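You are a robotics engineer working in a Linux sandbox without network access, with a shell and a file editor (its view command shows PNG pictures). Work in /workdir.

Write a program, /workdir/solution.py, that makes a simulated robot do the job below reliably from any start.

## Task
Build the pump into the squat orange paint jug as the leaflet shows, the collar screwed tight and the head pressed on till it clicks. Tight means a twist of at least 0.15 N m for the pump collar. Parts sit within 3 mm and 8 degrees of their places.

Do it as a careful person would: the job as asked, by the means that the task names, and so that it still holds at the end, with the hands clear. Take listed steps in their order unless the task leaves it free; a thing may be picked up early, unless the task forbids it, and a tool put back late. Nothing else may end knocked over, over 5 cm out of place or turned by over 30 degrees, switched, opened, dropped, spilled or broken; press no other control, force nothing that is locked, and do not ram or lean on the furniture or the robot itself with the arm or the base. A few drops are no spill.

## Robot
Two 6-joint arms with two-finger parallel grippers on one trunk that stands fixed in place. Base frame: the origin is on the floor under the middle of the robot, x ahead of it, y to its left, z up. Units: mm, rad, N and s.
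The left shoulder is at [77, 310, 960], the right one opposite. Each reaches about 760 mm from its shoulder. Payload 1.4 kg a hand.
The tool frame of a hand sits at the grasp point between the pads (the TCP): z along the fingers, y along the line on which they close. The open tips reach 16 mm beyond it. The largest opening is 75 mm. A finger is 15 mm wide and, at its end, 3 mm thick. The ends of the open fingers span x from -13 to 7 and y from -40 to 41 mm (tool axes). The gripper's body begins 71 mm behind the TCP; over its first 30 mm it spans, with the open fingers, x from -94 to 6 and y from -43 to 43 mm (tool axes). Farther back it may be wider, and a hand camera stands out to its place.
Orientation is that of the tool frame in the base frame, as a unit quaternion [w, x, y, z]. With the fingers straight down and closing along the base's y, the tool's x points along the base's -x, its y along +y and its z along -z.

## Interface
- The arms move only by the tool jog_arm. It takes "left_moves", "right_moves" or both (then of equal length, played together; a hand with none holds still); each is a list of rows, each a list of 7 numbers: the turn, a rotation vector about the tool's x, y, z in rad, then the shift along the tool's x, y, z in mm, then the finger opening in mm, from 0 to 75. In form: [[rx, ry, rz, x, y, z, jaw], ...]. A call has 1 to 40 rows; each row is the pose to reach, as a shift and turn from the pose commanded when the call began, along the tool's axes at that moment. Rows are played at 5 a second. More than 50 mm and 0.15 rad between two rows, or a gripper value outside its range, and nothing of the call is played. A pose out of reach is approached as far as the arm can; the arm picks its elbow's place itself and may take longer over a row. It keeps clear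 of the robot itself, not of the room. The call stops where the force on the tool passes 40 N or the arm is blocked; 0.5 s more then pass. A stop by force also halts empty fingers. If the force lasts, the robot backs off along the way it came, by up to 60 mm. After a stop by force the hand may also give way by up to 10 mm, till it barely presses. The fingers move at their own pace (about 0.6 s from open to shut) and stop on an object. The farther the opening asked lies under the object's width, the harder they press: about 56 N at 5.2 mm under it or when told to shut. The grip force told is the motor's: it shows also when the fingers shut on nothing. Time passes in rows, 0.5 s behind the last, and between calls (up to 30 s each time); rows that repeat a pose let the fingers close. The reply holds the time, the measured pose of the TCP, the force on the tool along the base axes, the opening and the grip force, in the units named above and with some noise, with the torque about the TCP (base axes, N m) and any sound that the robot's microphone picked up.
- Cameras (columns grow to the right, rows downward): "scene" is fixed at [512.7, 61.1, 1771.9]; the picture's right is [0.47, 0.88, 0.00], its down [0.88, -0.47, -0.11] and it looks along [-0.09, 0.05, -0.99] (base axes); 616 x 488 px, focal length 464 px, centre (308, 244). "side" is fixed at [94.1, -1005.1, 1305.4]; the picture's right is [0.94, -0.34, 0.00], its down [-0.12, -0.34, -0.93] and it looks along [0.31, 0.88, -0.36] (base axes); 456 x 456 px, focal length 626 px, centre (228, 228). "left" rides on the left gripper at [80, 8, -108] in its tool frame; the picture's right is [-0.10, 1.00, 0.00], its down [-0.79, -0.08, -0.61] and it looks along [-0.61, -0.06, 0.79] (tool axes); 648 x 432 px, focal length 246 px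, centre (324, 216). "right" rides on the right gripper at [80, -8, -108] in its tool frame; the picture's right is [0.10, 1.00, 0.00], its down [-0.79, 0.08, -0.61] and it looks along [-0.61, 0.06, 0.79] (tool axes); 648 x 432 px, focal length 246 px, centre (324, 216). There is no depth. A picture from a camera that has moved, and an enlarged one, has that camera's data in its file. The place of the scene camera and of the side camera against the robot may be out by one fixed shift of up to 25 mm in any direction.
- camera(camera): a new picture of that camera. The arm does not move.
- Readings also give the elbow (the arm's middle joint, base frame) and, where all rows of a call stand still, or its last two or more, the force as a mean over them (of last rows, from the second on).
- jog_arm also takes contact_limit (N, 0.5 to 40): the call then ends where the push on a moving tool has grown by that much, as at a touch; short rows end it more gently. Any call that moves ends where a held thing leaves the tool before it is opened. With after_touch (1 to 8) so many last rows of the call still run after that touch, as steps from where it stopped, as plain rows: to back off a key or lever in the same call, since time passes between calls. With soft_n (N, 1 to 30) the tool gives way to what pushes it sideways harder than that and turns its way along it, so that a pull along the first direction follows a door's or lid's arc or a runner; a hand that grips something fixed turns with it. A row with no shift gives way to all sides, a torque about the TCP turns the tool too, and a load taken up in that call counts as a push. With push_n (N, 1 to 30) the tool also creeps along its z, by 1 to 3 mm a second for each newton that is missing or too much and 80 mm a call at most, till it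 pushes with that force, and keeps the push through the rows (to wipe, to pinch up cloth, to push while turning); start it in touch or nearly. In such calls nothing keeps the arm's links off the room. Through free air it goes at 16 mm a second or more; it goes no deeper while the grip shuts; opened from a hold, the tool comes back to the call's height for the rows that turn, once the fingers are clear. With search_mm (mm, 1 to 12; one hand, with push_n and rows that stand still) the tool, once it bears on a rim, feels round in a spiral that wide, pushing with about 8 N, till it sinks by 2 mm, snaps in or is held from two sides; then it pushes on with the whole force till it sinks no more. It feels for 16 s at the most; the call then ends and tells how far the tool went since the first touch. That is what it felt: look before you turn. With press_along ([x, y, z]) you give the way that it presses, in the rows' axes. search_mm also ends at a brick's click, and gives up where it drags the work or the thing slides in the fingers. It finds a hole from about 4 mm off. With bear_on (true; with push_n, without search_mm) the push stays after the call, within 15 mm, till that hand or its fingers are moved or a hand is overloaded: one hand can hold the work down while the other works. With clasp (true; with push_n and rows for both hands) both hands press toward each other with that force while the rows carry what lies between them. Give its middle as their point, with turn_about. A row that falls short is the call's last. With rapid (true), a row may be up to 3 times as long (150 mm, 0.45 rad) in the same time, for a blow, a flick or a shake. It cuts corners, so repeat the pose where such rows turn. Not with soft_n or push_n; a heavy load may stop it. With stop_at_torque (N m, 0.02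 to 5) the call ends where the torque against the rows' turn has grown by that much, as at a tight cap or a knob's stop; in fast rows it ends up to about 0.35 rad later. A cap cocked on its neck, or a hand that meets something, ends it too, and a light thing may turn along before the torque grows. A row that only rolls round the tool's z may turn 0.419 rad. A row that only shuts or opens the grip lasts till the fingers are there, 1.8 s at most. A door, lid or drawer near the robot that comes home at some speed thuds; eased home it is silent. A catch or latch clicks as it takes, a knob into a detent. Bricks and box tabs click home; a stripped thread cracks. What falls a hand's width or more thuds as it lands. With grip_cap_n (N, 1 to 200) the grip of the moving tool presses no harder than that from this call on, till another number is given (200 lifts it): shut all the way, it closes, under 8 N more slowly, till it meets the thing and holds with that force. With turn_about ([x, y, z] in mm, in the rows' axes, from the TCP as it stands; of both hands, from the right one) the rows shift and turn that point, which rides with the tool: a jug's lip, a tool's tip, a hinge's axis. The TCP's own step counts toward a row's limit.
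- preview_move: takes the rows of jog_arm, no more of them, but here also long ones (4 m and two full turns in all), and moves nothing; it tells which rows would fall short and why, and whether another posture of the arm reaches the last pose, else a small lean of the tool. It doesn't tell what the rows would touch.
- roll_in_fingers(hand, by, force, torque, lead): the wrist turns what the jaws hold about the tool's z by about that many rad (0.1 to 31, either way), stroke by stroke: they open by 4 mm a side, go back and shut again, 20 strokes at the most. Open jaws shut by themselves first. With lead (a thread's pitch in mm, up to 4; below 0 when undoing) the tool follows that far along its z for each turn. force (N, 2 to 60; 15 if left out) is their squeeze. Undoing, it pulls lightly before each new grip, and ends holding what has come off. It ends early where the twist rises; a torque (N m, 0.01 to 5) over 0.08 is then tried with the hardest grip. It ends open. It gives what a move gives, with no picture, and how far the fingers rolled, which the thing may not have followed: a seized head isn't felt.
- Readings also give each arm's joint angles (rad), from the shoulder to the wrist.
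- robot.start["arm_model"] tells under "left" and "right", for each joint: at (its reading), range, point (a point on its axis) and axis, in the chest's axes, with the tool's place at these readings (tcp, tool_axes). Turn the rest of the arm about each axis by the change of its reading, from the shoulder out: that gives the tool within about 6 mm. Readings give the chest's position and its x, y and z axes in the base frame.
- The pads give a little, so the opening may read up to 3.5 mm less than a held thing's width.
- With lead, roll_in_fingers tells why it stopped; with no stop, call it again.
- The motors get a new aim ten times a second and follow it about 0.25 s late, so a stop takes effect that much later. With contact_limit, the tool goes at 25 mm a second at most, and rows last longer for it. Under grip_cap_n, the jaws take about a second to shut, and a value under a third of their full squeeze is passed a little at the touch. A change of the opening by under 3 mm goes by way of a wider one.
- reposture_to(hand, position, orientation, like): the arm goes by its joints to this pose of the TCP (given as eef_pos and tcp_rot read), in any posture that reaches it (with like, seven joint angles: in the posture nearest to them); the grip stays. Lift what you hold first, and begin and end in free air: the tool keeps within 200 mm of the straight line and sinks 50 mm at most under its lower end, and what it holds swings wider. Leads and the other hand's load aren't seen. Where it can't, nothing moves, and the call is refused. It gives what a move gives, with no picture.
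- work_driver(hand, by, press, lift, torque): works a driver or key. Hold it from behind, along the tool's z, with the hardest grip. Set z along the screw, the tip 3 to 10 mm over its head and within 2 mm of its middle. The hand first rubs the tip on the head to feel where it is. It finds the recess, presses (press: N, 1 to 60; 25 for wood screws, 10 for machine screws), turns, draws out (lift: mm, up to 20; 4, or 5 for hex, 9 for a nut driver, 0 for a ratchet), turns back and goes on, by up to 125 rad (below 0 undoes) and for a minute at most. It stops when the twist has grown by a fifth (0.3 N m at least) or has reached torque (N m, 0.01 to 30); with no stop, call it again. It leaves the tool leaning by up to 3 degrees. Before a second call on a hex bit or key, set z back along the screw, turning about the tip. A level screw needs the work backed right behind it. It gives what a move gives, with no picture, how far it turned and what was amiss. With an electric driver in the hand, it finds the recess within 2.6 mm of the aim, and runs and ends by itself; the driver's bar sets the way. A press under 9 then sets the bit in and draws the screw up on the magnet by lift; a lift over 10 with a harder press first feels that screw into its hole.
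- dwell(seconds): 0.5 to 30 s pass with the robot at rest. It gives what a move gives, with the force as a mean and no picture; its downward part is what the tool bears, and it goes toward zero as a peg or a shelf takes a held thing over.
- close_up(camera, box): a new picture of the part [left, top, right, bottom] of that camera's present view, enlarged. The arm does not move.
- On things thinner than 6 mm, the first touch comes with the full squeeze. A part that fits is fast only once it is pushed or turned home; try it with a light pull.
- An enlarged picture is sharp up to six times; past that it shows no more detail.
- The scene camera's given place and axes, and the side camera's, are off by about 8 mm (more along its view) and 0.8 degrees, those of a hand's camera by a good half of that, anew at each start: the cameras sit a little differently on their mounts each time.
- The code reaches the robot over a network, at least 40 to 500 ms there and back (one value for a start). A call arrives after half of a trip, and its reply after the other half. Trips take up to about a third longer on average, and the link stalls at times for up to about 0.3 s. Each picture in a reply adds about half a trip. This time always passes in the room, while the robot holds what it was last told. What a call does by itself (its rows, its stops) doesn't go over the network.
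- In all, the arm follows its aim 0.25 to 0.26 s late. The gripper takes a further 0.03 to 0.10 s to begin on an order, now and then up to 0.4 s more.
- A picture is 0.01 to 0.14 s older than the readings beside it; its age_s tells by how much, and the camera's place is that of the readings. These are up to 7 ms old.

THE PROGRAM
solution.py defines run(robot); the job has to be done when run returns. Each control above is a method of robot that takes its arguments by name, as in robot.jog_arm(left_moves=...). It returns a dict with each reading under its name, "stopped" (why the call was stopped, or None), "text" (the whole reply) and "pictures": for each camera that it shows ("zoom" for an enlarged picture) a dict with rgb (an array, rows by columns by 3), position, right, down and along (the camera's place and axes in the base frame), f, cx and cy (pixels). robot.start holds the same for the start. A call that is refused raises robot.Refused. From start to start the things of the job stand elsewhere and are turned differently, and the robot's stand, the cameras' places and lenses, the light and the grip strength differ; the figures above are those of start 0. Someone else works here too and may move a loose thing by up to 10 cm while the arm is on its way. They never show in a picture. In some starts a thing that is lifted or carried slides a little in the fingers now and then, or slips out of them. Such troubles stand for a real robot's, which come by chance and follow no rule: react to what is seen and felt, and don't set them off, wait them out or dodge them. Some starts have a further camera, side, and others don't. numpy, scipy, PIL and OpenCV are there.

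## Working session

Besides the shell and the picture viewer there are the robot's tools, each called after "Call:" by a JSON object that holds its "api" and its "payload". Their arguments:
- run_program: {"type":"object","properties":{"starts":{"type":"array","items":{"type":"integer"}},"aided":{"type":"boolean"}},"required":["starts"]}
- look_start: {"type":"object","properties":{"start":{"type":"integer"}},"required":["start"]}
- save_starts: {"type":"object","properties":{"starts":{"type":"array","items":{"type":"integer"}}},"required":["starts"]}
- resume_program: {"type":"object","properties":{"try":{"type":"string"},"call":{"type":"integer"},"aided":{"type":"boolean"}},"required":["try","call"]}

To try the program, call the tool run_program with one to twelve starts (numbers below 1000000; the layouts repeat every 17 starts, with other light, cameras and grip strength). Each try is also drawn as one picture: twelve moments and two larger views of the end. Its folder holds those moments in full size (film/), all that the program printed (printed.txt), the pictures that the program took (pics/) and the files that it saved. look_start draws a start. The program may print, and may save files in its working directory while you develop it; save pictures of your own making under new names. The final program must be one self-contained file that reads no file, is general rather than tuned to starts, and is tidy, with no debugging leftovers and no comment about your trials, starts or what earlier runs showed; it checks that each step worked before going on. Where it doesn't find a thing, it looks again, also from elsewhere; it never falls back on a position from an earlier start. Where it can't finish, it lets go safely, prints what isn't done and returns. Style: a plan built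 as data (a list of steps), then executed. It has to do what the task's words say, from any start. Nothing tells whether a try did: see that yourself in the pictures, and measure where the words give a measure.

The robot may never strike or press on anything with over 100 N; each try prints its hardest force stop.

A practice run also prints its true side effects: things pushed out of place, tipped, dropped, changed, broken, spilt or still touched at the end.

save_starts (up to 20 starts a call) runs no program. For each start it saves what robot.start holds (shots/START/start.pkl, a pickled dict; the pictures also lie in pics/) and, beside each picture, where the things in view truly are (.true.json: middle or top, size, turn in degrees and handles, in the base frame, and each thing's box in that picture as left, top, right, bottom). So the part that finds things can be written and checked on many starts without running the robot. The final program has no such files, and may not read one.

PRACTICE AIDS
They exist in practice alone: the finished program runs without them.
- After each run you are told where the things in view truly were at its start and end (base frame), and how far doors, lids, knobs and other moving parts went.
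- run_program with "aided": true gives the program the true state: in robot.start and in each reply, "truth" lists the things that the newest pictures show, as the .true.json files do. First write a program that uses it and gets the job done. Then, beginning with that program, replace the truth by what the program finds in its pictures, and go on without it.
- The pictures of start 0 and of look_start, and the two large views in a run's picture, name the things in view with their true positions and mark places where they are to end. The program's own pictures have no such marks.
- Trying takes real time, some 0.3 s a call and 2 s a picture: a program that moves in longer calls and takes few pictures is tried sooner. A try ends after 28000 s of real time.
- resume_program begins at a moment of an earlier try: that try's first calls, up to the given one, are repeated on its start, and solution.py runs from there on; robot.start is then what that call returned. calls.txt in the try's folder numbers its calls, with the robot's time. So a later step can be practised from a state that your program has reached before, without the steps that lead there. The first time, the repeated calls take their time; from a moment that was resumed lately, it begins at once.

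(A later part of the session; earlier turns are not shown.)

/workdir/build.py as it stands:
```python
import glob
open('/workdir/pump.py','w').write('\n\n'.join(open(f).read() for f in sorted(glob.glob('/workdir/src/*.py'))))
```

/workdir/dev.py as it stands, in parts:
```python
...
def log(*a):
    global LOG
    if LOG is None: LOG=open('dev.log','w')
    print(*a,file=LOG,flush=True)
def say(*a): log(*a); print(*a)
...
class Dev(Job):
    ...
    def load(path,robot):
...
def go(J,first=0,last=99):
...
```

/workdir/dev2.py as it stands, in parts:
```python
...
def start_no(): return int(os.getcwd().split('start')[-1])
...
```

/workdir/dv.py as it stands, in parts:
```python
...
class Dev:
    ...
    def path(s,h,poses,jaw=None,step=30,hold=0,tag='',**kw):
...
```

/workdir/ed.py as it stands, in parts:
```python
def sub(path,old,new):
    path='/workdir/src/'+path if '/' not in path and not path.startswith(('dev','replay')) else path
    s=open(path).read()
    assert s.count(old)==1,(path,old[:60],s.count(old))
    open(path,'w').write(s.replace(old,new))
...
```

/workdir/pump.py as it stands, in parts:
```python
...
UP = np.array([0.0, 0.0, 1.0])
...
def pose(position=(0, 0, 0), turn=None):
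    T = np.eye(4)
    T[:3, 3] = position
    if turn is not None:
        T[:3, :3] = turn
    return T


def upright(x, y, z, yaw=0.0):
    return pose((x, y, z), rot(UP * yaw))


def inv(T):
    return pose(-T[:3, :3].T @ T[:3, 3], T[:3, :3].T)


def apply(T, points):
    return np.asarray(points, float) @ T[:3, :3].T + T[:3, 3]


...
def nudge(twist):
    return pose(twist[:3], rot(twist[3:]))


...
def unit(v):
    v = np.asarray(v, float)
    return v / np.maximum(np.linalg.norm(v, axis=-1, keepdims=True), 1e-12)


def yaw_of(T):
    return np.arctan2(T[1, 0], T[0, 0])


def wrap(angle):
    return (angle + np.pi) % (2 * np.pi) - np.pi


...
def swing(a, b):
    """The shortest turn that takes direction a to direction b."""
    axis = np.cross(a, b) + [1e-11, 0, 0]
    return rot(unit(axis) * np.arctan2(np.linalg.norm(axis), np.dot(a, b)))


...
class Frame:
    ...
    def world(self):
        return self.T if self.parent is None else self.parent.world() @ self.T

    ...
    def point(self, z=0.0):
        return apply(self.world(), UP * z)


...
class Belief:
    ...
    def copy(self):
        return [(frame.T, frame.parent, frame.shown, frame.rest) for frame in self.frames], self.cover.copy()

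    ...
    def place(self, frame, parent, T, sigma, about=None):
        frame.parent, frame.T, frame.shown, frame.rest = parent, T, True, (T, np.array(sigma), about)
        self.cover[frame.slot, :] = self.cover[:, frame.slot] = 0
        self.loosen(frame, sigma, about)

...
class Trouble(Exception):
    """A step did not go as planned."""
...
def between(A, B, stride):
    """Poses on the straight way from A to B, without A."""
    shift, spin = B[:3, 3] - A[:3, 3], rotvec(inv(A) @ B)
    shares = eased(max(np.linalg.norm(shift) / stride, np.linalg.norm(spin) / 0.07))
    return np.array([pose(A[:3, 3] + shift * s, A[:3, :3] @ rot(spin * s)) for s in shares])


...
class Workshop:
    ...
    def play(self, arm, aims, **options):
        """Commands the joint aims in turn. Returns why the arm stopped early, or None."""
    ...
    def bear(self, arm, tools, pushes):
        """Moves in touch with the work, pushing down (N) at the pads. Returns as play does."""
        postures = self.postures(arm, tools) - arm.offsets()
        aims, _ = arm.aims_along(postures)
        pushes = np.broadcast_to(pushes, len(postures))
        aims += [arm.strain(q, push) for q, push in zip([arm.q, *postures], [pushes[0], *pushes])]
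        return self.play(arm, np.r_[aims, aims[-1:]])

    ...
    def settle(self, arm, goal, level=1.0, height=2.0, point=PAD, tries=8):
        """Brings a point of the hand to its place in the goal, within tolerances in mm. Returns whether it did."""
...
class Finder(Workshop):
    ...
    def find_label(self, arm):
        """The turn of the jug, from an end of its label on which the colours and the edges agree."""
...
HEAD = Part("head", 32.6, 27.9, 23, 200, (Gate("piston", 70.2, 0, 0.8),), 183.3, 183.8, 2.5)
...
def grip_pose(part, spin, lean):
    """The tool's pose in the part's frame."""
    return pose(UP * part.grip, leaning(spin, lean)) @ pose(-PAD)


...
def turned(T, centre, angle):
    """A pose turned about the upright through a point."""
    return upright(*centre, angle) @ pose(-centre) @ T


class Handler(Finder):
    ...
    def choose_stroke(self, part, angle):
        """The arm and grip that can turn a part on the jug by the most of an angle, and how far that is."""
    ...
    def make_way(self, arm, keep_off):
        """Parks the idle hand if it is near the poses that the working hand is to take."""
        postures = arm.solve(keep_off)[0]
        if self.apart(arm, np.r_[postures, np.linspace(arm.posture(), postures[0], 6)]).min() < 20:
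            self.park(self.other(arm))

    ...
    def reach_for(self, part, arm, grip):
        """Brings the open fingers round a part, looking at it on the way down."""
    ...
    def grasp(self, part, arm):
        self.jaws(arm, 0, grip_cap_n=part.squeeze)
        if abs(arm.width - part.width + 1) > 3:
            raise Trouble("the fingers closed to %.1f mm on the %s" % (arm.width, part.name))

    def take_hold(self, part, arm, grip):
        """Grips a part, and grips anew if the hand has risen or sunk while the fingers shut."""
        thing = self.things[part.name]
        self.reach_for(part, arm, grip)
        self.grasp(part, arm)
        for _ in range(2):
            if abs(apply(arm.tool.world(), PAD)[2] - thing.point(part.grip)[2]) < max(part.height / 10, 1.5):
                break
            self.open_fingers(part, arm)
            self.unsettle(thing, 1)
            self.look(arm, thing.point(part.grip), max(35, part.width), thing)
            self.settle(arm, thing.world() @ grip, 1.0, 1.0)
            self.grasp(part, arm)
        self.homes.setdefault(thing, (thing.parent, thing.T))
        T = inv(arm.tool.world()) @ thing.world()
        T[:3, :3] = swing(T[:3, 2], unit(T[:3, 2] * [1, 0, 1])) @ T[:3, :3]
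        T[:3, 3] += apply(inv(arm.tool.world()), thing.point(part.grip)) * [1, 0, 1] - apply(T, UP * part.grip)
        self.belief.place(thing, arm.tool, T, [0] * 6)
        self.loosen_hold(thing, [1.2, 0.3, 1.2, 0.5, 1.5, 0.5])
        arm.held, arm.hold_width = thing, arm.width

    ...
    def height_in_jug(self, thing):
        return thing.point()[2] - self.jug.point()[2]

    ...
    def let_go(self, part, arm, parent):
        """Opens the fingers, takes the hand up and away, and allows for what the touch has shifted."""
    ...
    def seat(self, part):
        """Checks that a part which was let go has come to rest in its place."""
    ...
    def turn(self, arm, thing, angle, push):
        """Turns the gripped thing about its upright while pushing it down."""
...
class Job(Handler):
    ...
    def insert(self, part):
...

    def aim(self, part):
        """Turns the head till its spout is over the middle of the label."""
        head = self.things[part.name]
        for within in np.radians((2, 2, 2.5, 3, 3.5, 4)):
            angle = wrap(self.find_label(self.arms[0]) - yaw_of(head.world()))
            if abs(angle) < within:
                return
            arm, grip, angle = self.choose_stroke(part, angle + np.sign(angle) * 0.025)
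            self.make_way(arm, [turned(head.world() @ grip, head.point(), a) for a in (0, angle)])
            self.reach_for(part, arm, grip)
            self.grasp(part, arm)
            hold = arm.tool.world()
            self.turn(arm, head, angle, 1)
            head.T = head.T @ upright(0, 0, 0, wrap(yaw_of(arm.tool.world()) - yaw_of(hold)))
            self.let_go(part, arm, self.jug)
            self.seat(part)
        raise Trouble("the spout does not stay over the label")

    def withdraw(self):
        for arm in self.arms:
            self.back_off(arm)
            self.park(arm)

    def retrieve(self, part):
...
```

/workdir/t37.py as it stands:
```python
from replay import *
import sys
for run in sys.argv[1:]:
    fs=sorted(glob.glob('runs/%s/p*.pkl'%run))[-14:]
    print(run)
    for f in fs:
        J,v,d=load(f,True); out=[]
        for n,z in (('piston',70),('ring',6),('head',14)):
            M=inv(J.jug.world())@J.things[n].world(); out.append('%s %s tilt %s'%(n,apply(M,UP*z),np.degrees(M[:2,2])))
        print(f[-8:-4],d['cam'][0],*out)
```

```bash
cd /workdir && cat ends.py; ls runs/047_start4069 | grep -v '^p[0-9]' ; cat runs/047_start4069/printed.txt; python3 t37.py 047_start4069 047_start4070 | cut -c1-200; tail -40 runs/047_start4069/dev.log | cut -c1-200
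```

```text
calls.txt
dev.log
film
film.png
pics
printed.txt
solution.py
state_0.pkl
state_1.pkl
state_10.pkl
state_11.pkl
state_2.pkl
state_3.pkl
state_4.pkl
state_5.pkl
state_6.pkl
state_7.pkl
state_8.pkl
state_9.pkl
finished: calls 345 t 693.4 real 865
047_start4069
p119 l piston [  0.1  -0.3 195.2] tilt [-0.  -0.1] ring [  0.4  -0.7 159.7] tilt [ 0.  -0.1] head [ -2.1   2.  229.7] tilt [-0.7  1. ]
p120 l piston [  0.1  -0.3 195.2] tilt [-0.  -0.1] ring [  0.4  -0.7 159.7] tilt [ 0.  -0.2] head [  0.    0.6 214.2] tilt [ 0.4 -0.4]
p121 r piston [  0.1  -0.2 195.1] tilt [-0. -0.] ring [  0.4  -0.7 159.7] tilt [ 0.  -0.2] head [  0.7  -0.8 213.9] tilt [ 0.3 -0.1]
p122 l piston [  1.5   0.6 195.1] tilt [0.6 0.4] ring [  0.4  -0.7 159.7] tilt [-0.1 -0.2] head [  0.7   2.7 202.6] tilt [ 0.5 -0.3]
p123 l piston [  0.7   0.2 195.2] tilt [0.3 0.2] ring [ -0.6  -0.8 159.6] tilt [-0.3 -0.2] head [ -2.9  -2.7 197.2] tilt [-3.8 -2.8]
p124 r piston [  1.3  -1.  195.2] tilt [ 0.5 -0.3] ring [ -0.8  -0.6 159.7] tilt [-0.3 -0.1] head [ -3.3  -1.9 197.5] tilt [-4.1 -2.7]
p125 l piston [  1.2  -1.2 195.2] tilt [ 0.6 -0.4] ring [ -0.9  -0.7 159.7] tilt [-0.3 -0.1] head [ -3.3  -2.1 197.5] tilt [-4.  -2.8]
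p126 r piston [  1.1  -1.  195.2] tilt [ 0.7 -0.3] ring [ -1.   -0.7 159.7] tilt [-0.3 -0.1] head [ -3.4  -2.  197.5] tilt [-4.2 -2.8]
p127 r piston [  1.1  -1.  195.2] tilt [ 0.7 -0.4] ring [ -1.   -0.7 159.7] tilt [-0.3 -0.1] head [ -3.5  -2.  197.5] tilt [-4.2 -2.8]
p128 r piston [ -0.6   0.5 195.2] tilt [-0.3  0.3] ring [ -1.   -0.7 159.7] tilt [-0.2 -0.1] head [ -3.4  -2.  197.6] tilt [-3.4 -2. ]
p129 r piston [ -0.8   0.4 195.2] tilt [-0.5  0.3] ring [ -1.   -0.7 159.7] tilt [-0.2 -0.1] head [ -3.3  -2.  197.6] tilt [-3.6 -2.1]
p130 l piston [ -1.2  -0.4 195.2] tilt [-0.8 -0.2] ring [ -0.6  -0.6 159.7] tilt [ 0.1 -0.2] head [ -3.3   1.  197.4] tilt [-3.1  0.8]
p131 r piston [ -1.5   0.1 195.2] tilt [-0.8  0.1] ring [ -0.6  -0.6 159.7] tilt [ 0.1 -0.2] head [ -2.8   0.5 197.4] tilt [-3.2  0.9]
p132 l piston [ -1.6   0.3 195.2] tilt [-0.9  0.1] ring [ -0.8  -0.4 159.4] tilt [-0.  -0.2] head [ -2.8   0.6 197.1] tilt [-3.4  0.7]
047_start4070
p120 l piston [  0.2   0.2 195.2] tilt [0.  0.1] ring [  0.4  -0.1 159.7] tilt [-0.2  0. ] head [ -0.3   1.3 214.9] tilt [ 0.5 -0.2]
p121 r piston [  0.2   0.3 195.2] tilt [0.  0.2] ring [  0.4  -0.1 159.7] tilt [-0.3  0.1] head [ -0.2   1.1 215. ] tilt [0.1 0.2]
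p122 l piston [  0.2   0.2 195.2] tilt [0.  0.1] ring [  0.4  -0.1 159.7] tilt [-0.2  0.1] head [  0.1   0.6 215.1] tilt [0.2 0. ]
p123 r piston [  0.2   0.3 195.2] tilt [-0.   0.2] ring [  0.4  -0.1 159.7] tilt [-0.2  0.1] head [  0.2   0.5 215.3] tilt [-0.   0.2]
p124 l piston [  1.4   0.5 195.2] tilt [0.6 0.3] ring [  0.5  -0.1 159.7] tilt [-0.1  0.1] head [  1.6   0.7 201.8] tilt [0.3 0.5]
p125 l piston [  0.6   0.2 195.2] tilt [0.3 0.1] ring [  0.3  -0.1 159.7] tilt [0.  0.1] head [  0.6  -0.2 196.7] tilt [ 0.2 -0.4]
p126 r piston [  0.6   0.1 195.2] tilt [0.3 0.1] ring [  0.4  -0.2 159.7] tilt [0.  0.2] head [  0.5   0.1 196.9] tilt [ 0.1 -0.3]
p127 l piston [  0.8   0.2 195.2] tilt [0.3 0. ] ring [  0.5  -0.2 159.7] tilt [-0.   0.1] head [  0.6   0.1 197. ] tilt [-0.  -0.5]
p128 r piston [  0.7   0.2 195.2] tilt [0.3 0.1] ring [  0.4  -0.1 159.7] tilt [-0. -0.] head [  0.5   0.1 197. ] tilt [-0.  -0.5]
p129 r piston [  0.6   0.3 195.2] tilt [0.2 0.1] ring [  0.4  -0.1 159.7] tilt [-0.1 -0. ] head [  0.5   0.2 197. ] tilt [-0.1 -0.5]
p130 r piston [  0.6   0.3 195.2] tilt [0.2 0.1] ring [  0.4  -0.1 159.7] tilt [-0.1 -0.1] head [  0.5   0.2 197. ] tilt [-0.1 -0.5]
p131 l piston [  0.6   0.2 195.2] tilt [0.2 0.1] ring [  0.3  -0.2 159.7] tilt [ 0.  -0.1] head [  0.4   0.5 197.2] tilt [ 0.4 -0.3]
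p132 r piston [  0.6   0.  195.2] tilt [0.2 0. ] ring [  0.3  -0.1 159.7] tilt [ 0.  -0.1] head [  0.5  -0.  196.8] tilt [ 0.2 -0.4]
p133 l piston [  0.7   0.1 195.2] tilt [0.2 0. ] ring [  0.4  -0.  159.7] tilt [-0.  -0.2] head [  0.6  -0.  196.9] tilt [ 0.2 -0.5]
  #318 bear r 21 push 14 asked [ 0.   0.  -5.3] err [-0.5 -0.3  1.4] F [-1.4  1.1  1.2] T10 [-0.3  0.  -0.2] w 30.8
  #319 jaws r 46.6 -> 47.0 F [-1.9 -0.3  0. ] grip 0.0
  #320 drive r 9 asked [-0.  -0.  34.9] err [ 1.6 -0.2 -1.9] F [-0.9  0.5 -1.1] w 47.0 q3 1.1
p123 #321 left f1315 0.2s dtool [-0.3 -0.1 -0.3] piston:48/0.64 collar:100/0.96 ring:117/0.94 head:378/0.92 leftF:27/1.00
p124 #322 right f602 0.2s dtool [ 0.6 -2.3 -2. ] piston:32/0.94 collar:85/0.94 ring:129/0.95 head:429/0.87 rightF:31/0.96 rightF:44/0.95
STATE head world [603.9 -38.5 921.3] in jug [ -2.3  -1.2 183.6] tilt 4.9 yaw -52 truth None None None None jug None None
SAVED 9 at call 322
DONE 9 call 322 t 645.5 real 820
===== 10 turn the spout over the label
p125 #323 left f842 0.2s dtool [-0.1  0.4  0.1] jug:135/0.99 collar:179/0.98 block:155/0.96
LABEL -98.7 sd 0.38 None
STROKE head right lean 45 yaw 47 asked -48 gets -48
  #324 drive l 23 asked [-227.5  303.4  -38.8] err [-0.  -0.5  2.2] F [2.  0.  1.2] w 74.8 q3 2.0
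  #325 drive r 15 asked [-7.3 -7.5 16.9] err [ 0.4  0.6 -1.4] F [-3.3 -0.5 -0.9] w 63.1 q3 0.9
p126 #326 right f245 0.2s dtool [-0.1 -1.2  3.6] piston:9/0.45 collar:40/0.88 ring:27/0.96 head:147/0.95 board:136/0.96 rightF:66/1.00 rightF:68/0.97
  #327 drive r 8 asked [ -0.3  -0.1 -31.7] err [-0.9 -0.7  2.8] F [-2.1 -0.1 -0.5] w 47.2 q3 1.0
  #328 settle r True calls 2 from [ 0.5 -0.  31.7] left [-0.4 -0.8  0.7] tol 2.0 2.5
p127 #329 right f702 0.2s dtool [ 0.4  0.2 -0.8] piston:34/0.31 collar:10/0.88 ring:116/0.93 head:416/0.86 rightF:99/0.95 rightF:119/0.83
p128 #329 right f702 0.2s dtool [-1.7 -0.7 -0.7] piston:34/0.88 collar:8/0.81 ring:119/0.94 head:419/0.87 rightF:99/0.95 rightF:119/0.83
  #330 drive r 5 asked [ -0.2   0.6 -14.1] err [0.3 0.2 1.9] F [-4.1 -1.   0.1] w 47.2 q3 1.1
  #330 settle r True calls 1 from [ 0.3 -0.6 14.3] left [0.4 0.3 1.9] tol 1.5 2.5
p129 #331 right f899 0.2s dtool [-0.2 -0.9  0.3] piston:31/0.97 ring:8/0.97 head:534/0.86 rightF:140/0.91 rightF:143/0.77
  #336 settle r True calls 5 from [ 0.3 -0.8  7.1] left [ 0.4 -0.2 -0.6] tol 1.0 1.0
  #337 jaws r 0 -> 30.7 F [ 1.3  0.  -0.2] grip 52.5
  #338 bear r 19 push 1 asked [-2.9  6.5  0. ] err [0.  1.3 0.6] F [-3.8 -2.3  0.2] T10 [0.3 0.1 0.6] w 30.7
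  #339 jaws r 46.6 -> 46.6 F [-3.8 -1.2 -1.5] grip 0.1
  #340 drive r 9 asked [-0.  -0.  34.9] err [-0.5 -0.7 -2.4] F [-3.5 -1.9 -1.7] w 46.6 q3 0.9
p130 #341 left f1473 0.2s dtool [ 3.  -4.2  5. ] piston:18/0.98 collar:85/0.95 ring:48/0.90 head:87/0.94 leftF:126/0.91
p131 #342 right f689 0.2s dtool [ 1.6 -2.1 -2.4] piston:31/0.96 collar:67/0.93 ring:125/0.94 head:414/0.87 rightF:53/0.93 rightF:68/0.94
p132 #343 left f1473 0.2s dtool [2.7 1.8 1.6] jug:170/0.94 collar:103/0.96 board:210/0.93 block:199/0.91 leftF:137/0.87
LABEL -98.6 sd 0.31 None
STATE head world [606.9 -37.3 921.2] in jug [ -2.    0.4 183.1] tilt 3.5 yaw -98 truth None None None None jug None None
SAVED 10 at call 343
DONE 10 call 343 t 682.8 real 860
===== 11 take the hands clear
  #344 bear r 5 push 0 asked [ 0.  0. 10.] err [ 0.  -0.7 -2.1] F [-4.4 -2.4 -1.1] T10 [ 0.3 -0.1 -0.3] w 46.6
  #345 drive r 29 asked [-295.3 -359.7   -5.4] err [-1.6  1.8  1. ] F [ 2.2 -1.   1.3] w 46.6 q3 2.1
SAVED 11 at call 345
DONE 11 call 345 t 693.4 real 865
finished: calls 345 t 693.4 real 865
```

```bash
cd /workdir && cat ed.py && python3 - <<'E'
p='src/g_job.py'; s=open(p).read()
old='''        self.homes.setdefault(thing, (thing.parent, thing.T))
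        T = inv(arm.tool.world()) @ thing.world()
        T[:3, :3] = swing(T[:3, 2], unit(T[:3, 2] * [1, 0, 1])) @ T[:3, :3]
        T[:3, 3] += apply(inv(arm.tool.world()), thing.point(part.grip)) * [1, 0, 1] - apply(T, UP * part.grip)
        self.belief.place(thing, arm.tool, T, [0] * 6)
'''
new='''        self.homes.setdefault(thing, (thing.parent, thing.T))
        self.belief.place(thing, arm.tool, self.pinched(part, arm), [0] * 6)
'''
assert old in s; s=s.replace(old,new)
old='''    def take_hold(self, part, arm, grip):
'''
new='''    def pinched(self, part, arm):
        """A part's pose in the hand whose fingers have just shut and centred it between them."""
        seen = inv(arm.tool.world()) @ self.things[part.name].world()
        axes = swing(seen[:3, 2], unit(seen[:3, 2] * [1, 0, 1])) @ seen[:3, :3]
        return pose(apply(seen, UP * part.grip) * [1, 0, 1], axes) @ pose(-UP * part.grip)

    def take_hold(self, part, arm, grip):
'''
assert old in s; s=s.replace(old,new)
a=s.index('    def aim(self, part):'); b=s.index('    def withdraw(self):')
s=s[:a]+'''    def aim(self, part):
        """Turns the head till its spout is over the middle of the label, and rights it if it leans in its play."""
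        head = self.things[part.name]
        for degrees, offset in ((2, 1.5), (2, 1.5), (2.5, 2), (3, 2.5), (3.5, np.inf), (4, np.inf)):
            angle = wrap(self.find_label(self.arms[0]) - yaw_of(head.world()))
            leans = np.hypot(*(head.point(part.height / 2) - self.jug.point())[:2]) > offset
            if abs(angle) < np.radians(degrees) and not leans:
                return
            arm, grip, angle = self.choose_stroke(part, angle + np.clip(angle / 2, -0.025, 0.025))
            self.make_way(arm, [turned(head.world() @ grip, head.point(), a) for a in (0, angle)])
            self.reach_for(part, arm, grip)
            self.grasp(part, arm)
            hold = self.pinched(part, arm)
            self.turn(arm, head, angle, 1)
            if leans:
                righted = upright(*self.jug.point(self.height_in_jug(head)), yaw_of(arm.tool.world() @ hold))
                self.settle(arm, righted @ inv(hold), 0.7, 2.0, tries=5)
            head.T = inv(self.jug.world()) @ arm.tool.world() @ hold
            self.let_go(part, arm, self.jug)
            self.seat(part)
        raise Trouble("the spout does not stay over the label")

'''+s[b:]
open(p,'w').write(s)
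E
python3 build.py; awk 'length>120' pump.py
cat > solution.py <<'E'
import sys; sys.path.insert(0,'/workdir')
from dev import *
def run(robot):
    J=Dev.load('047_start4069/state_9.pkl',robot); go(J,10)
E
grep -n "def place" -A16 src/c_sight.py
```

```text
def sub(path,old,new):
    path='/workdir/src/'+path if '/' not in path and not path.startswith(('dev','replay')) else path
    s=open(path).read()
    assert s.count(old)==1,(path,old[:60],s.count(old))
    open(path,'w').write(s.replace(old,new))
def cut(path,start,end,new):
    path='/workdir/src/'+path if '/' not in path and not path.startswith(('dev','replay')) else path
    s=open(path).read()
    assert s.count(start)==1,(path,start,s.count(start))
    i=s.index(start); j=s.index(end,i+1)
    open(path,'w').write(s[:i]+new+s[j:])
123:    def place(self, frame, parent, T, sigma, about=None):
124-        frame.parent, frame.T, frame.shown, frame.rest = parent, T, True, (T, np.array(sigma), about)
125-        self.cover[frame.slot, :] = self.cover[:, frame.slot] = 0
126-        self.loosen(frame, sigma, about)
127-
128-    def jostle(self, frame, share):
129-        """Shakes a frame within the play that it was placed with: a share of what was learned since is lost."""
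130-        T, sigma, about = frame.rest
131-        keep = np.r_[np.full(5, np.sqrt(1 - share ** 2)), 1]
132-        frame.T = T @ nudge(keep * twist_of(inv(T) @ frame.T))
133-        self.carry(frame, np.diag(keep))
134-        self.loosen(frame, share * sigma, about)
135-
136-    def shift(self, delta):
137-        for frame in self.frames:
138-            if frame.slot is not None:
139-                frame.T = frame.T @ nudge(delta[frame.slot])
```

```bash
cd /workdir && python3 - <<'E'
from ed import *
sub('g_job.py','angle + np.clip(angle / 2, -0.025, 0.025)','angle + np.clip(angle, -0.025, 0.025)')
sub('g_job.py','head.T = inv(self.jug.world()) @ arm.tool.world() @ hold','head.T = inv(head.parent.world()) @ arm.tool.world() @ hold')
E
python3 build.py; python3 - <<'E'
import sys; sys.path.insert(0,'/workdir')
from pump import *
rng=np.random.default_rng(0)
T=inv(grip_pose(HEAD,.3,.7))@nudge(rng.normal(size=6)*[1,1,1,.03,.03,.03]); seen=T.copy()
p=apply(T,UP*23)
T[:3,:3]=swing(T[:3,2],unit(T[:3,2]*[1,0,1]))@T[:3,:3]; T[:3,3]+=p*[1,0,1]-apply(T,UP*23)
axes = swing(seen[:3, 2], unit(seen[:3, 2] * [1, 0, 1])) @ seen[:3, :3]
print(np.abs(T-pose(apply(seen, UP * 23) * [1, 0, 1], axes) @ pose(-UP * 23)).max())
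E
```

```text
1.3061992560911397e-17
```

Call:
{"api": "resume_program", "payload": {"try": "047_start4069", "call": 322}}

```text
start 4069: the program ran to its end; ended at 689 s after 20 calls; force stops 0; side effects: none; picture: runs/048_start4069/film.png
truly, at the start (base frame, mm): squat paint jug middle [599.0, -41.0, 807.0], turned -85.0 degrees; pump barrel middle [482.0, 173.0, 820.0], turned -93.0 degrees; valve ball middle [423.0, 101.0, 761.0], turned 177.0 degrees; pump spring middle [478.0, 98.0, 769.0], turned 177.0 degrees; pump piston middle [427.0, 176.0, 787.0], turned 177.0 degrees; dose ring middle [394.0, -185.0, 746.0], turned -156.0 degrees; pump collar middle [465.0, -59.0, 756.0], turned -100.0 degrees; pump head middle [577.0, -189.0, 776.0], turned -2.0 degrees; drying board middle [455.0, 139.0, 787.0], turned -93.0 degrees; peg block middle [577.0, -182.0, 758.0], turned -92.0 degrees
truly, at the end (base frame, mm): squat paint jug middle [598.0, -38.0, 807.0], turned -99.0 degrees; pump barrel middle [598.0, -38.0, 820.0], turned -122.0 degrees; valve ball middle [598.0, -38.0, 821.0], turned 140.0 degrees; pump spring middle [599.0, -38.0, 848.0], turned 145.0 degrees; pump piston middle [598.0, -38.0, 900.0], turned 69.0 degrees; dose ring middle [598.0, -38.0, 900.0], turned -106.0 degrees; pump collar middle [598.0, -38.0, 877.0], turned 56.0 degrees; pump head middle [571.0, -35.0, 936.0], turned -97.0 degrees; drying board middle [455.0, 139.0, 787.0], turned -94.0 degrees; peg block middle [576.0, -182.0, 758.0], turned -91.0 degrees
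finished: calls 342 t 688.9 real 57
```

```bash
cd /workdir; python3 t37.py 048_start4069 | cut -c1-200; tail -22 runs/048_start4069/dev.log | cut -c1-180
```

```text
048_start4069
p000 l piston [  1.3  -1.2 195.2] tilt [ 0.6 -0.4] ring [ -0.9  -0.8 159.7] tilt [-0.3 -0.1] head [ -3.3  -2.1 197.5] tilt [-4.  -2.8]
p001 r piston [  1.1  -1.  195.2] tilt [ 0.6 -0.3] ring [ -1.   -0.7 159.7] tilt [-0.3 -0.1] head [ -3.4  -2.  197.5] tilt [-4.2 -2.8]
p002 r piston [  1.1  -1.  195.2] tilt [ 0.6 -0.3] ring [ -1.   -0.7 159.7] tilt [-0.3 -0.1] head [ -3.5  -2.  197.5] tilt [-4.2 -2.8]
p003 r piston [  1.1  -1.  195.2] tilt [ 0.6 -0.3] ring [ -1.   -0.6 159.7] tilt [-0.3 -0.1] head [ -3.5  -2.  197.5] tilt [-4.2 -2.7]
p004 r piston [ -0.7   0.5 195.2] tilt [-0.4  0.3] ring [ -1.   -0.7 159.7] tilt [-0.3 -0.1] head [ -0.1   1.2 197.7] tilt [-0.4  1.2]
p005 r piston [ -1.6   1.4 195.2] tilt [-1.2  1. ] ring [ -1.   -0.7 159.7] tilt [-0.3 -0.1] head [  0.5   3.4 197.1] tilt [0.1 3.3]
p006 l piston [  0.   -1.2 195.2] tilt [ 0.1 -0.5] ring [ -0.3   0.  159.6] tilt [-0.1 -0.2] head [ -0.9  -1.1 196.9] tilt [-1.3 -1.3]
p007 r piston [ -0.1  -0.6 195.2] tilt [ 0.  -0.2] ring [  0.2  -0.4 159.6] tilt [-0.1 -0.2] head [ -0.6  -0.8 197.1] tilt [-0.9 -1.1]
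p008 l piston [  0.2  -0.  195.2] tilt [0.2 0. ] ring [  0.3  -0.  159.3] tilt [0.2 0.1] head [  0.   -0.2 196.5] tilt [-0.5 -0.7]
p003 #330 right f894 0.2s dtool [ 0.7 -0.8  0.3] piston:29/0.17 ring:9/0.80 head:527/0.81 rightF:141/0.98 rightF:147/0.88
p004 #330 right f894 0.2s dtool [ 0.5 -0.1  2.4] piston:30/0.98 head:525/0.63 rightF:141/0.98 rightF:147/0.88
p005 #330 right f894 0.2s dtool [0.4 0.2 2.1] piston:14/1.00 head:523/0.65 rightF:141/0.98 rightF:147/0.88
  #331 settle r True calls 1 from [ 0.2 -0.2  6.7] left [ 0.1 -0.5  0.6] tol 1.0 1.0
  #332 jaws r 0 -> 30.9 F [-1.4 -0.1  0.3] grip 52.7
  #333 bear r 19 push 1 asked [-3.3  7.3  0. ] err [0.3 2.3 1.1] F [-3.7 -2.4  0.5] T10 [ 0.6 -0.5  0.8] w 30.9
  #334 drive r 4 asked [ 4.8 -1.1 -0.4] err [ 0.5 -0.9  0.8] F [-3.9 -2.3  0.1] w 30.9 q3 0.9
  #336 settle r True calls 3 from [-4.2  1.   1. ] left [0.6 0.1 1.6] tol 0.7 2.0
  #337 jaws r 46.6 -> 46.8 F [ 0.2  0.1 -0.6] grip 0.0
  #338 drive r 9 asked [-0.  -0.  34.9] err [-1.6 -1.  -5.2] F [-5.3 -1.9 -1.3] w 46.8 q3 0.7
p006 #339 left f1473 0.2s dtool [ 4.7 -2.   7. ] piston:18/0.98 collar:85/0.94 ring:54/0.90 head:106/0.96 leftF:125/0.92
p007 #340 right f693 0.2s dtool [ 3.2 -1.3 -2.5] piston:30/0.98 collar:54/0.91 ring:111/0.94 head:404/0.84 rightF:43/0.99 rightF:59/0.98
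p008 #341 left f1473 0.2s dtool [ 1.5 -1.1 -0.5] jug:170/0.95 collar:103/0.94 board:210/0.92 block:206/0.90 leftF:137/0.93
LABEL -98.6 sd 0.31 None
STATE head world [609.1 -37.7 920.5] in jug [  0.1  -0.1 182.5] tilt 0.9 yaw -98 truth None None None None jug None None
SAVED 10 at call 341
DONE 10 call 341 t 680.3 real 53
===== 11 take the hands clear
  #342 drive r 30 asked [-300.9 -361.9   -1.2] err [-1.2  2.  -0.2] F [ 1.7 -0.3  0.1] w 46.8 q3 2.1
SAVED 11 at call 342
DONE 11 call 342 t 688.9 real 57
finished: calls 342 t 688.9 real 57
```

```bash
cd /workdir && cat >> dev2.py <<'E'

class Lean(Dev):
    when=0; count=0
    def let_go(s,part,arm,parent):
        if part is HEAD and parent is s.jug:
            s.count+=1
            if s.count==s.when:
                a=start_no()*2.4; d=4.5*np.array([np.cos(a),np.sin(a),0]); log('INJECT lean',d)
                T=arm.tool.world(); s.bear(arm,between(T,pose(d)@T,3),0)
        super().let_go(part,arm,parent)
    def seat(s,part):
        super().seat(part)
        if part is HEAD: say('HEAD off',(s.things['head'].point(14)-s.jug.point())[:2])
E
cat > solution.py <<'E'
import sys; sys.path.insert(0,'/workdir')
from dev2 import *
def run(robot):
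    J=Lean(robot); J.when=1+start_no()%2; go(J)
E
```

```text
(no output)
```

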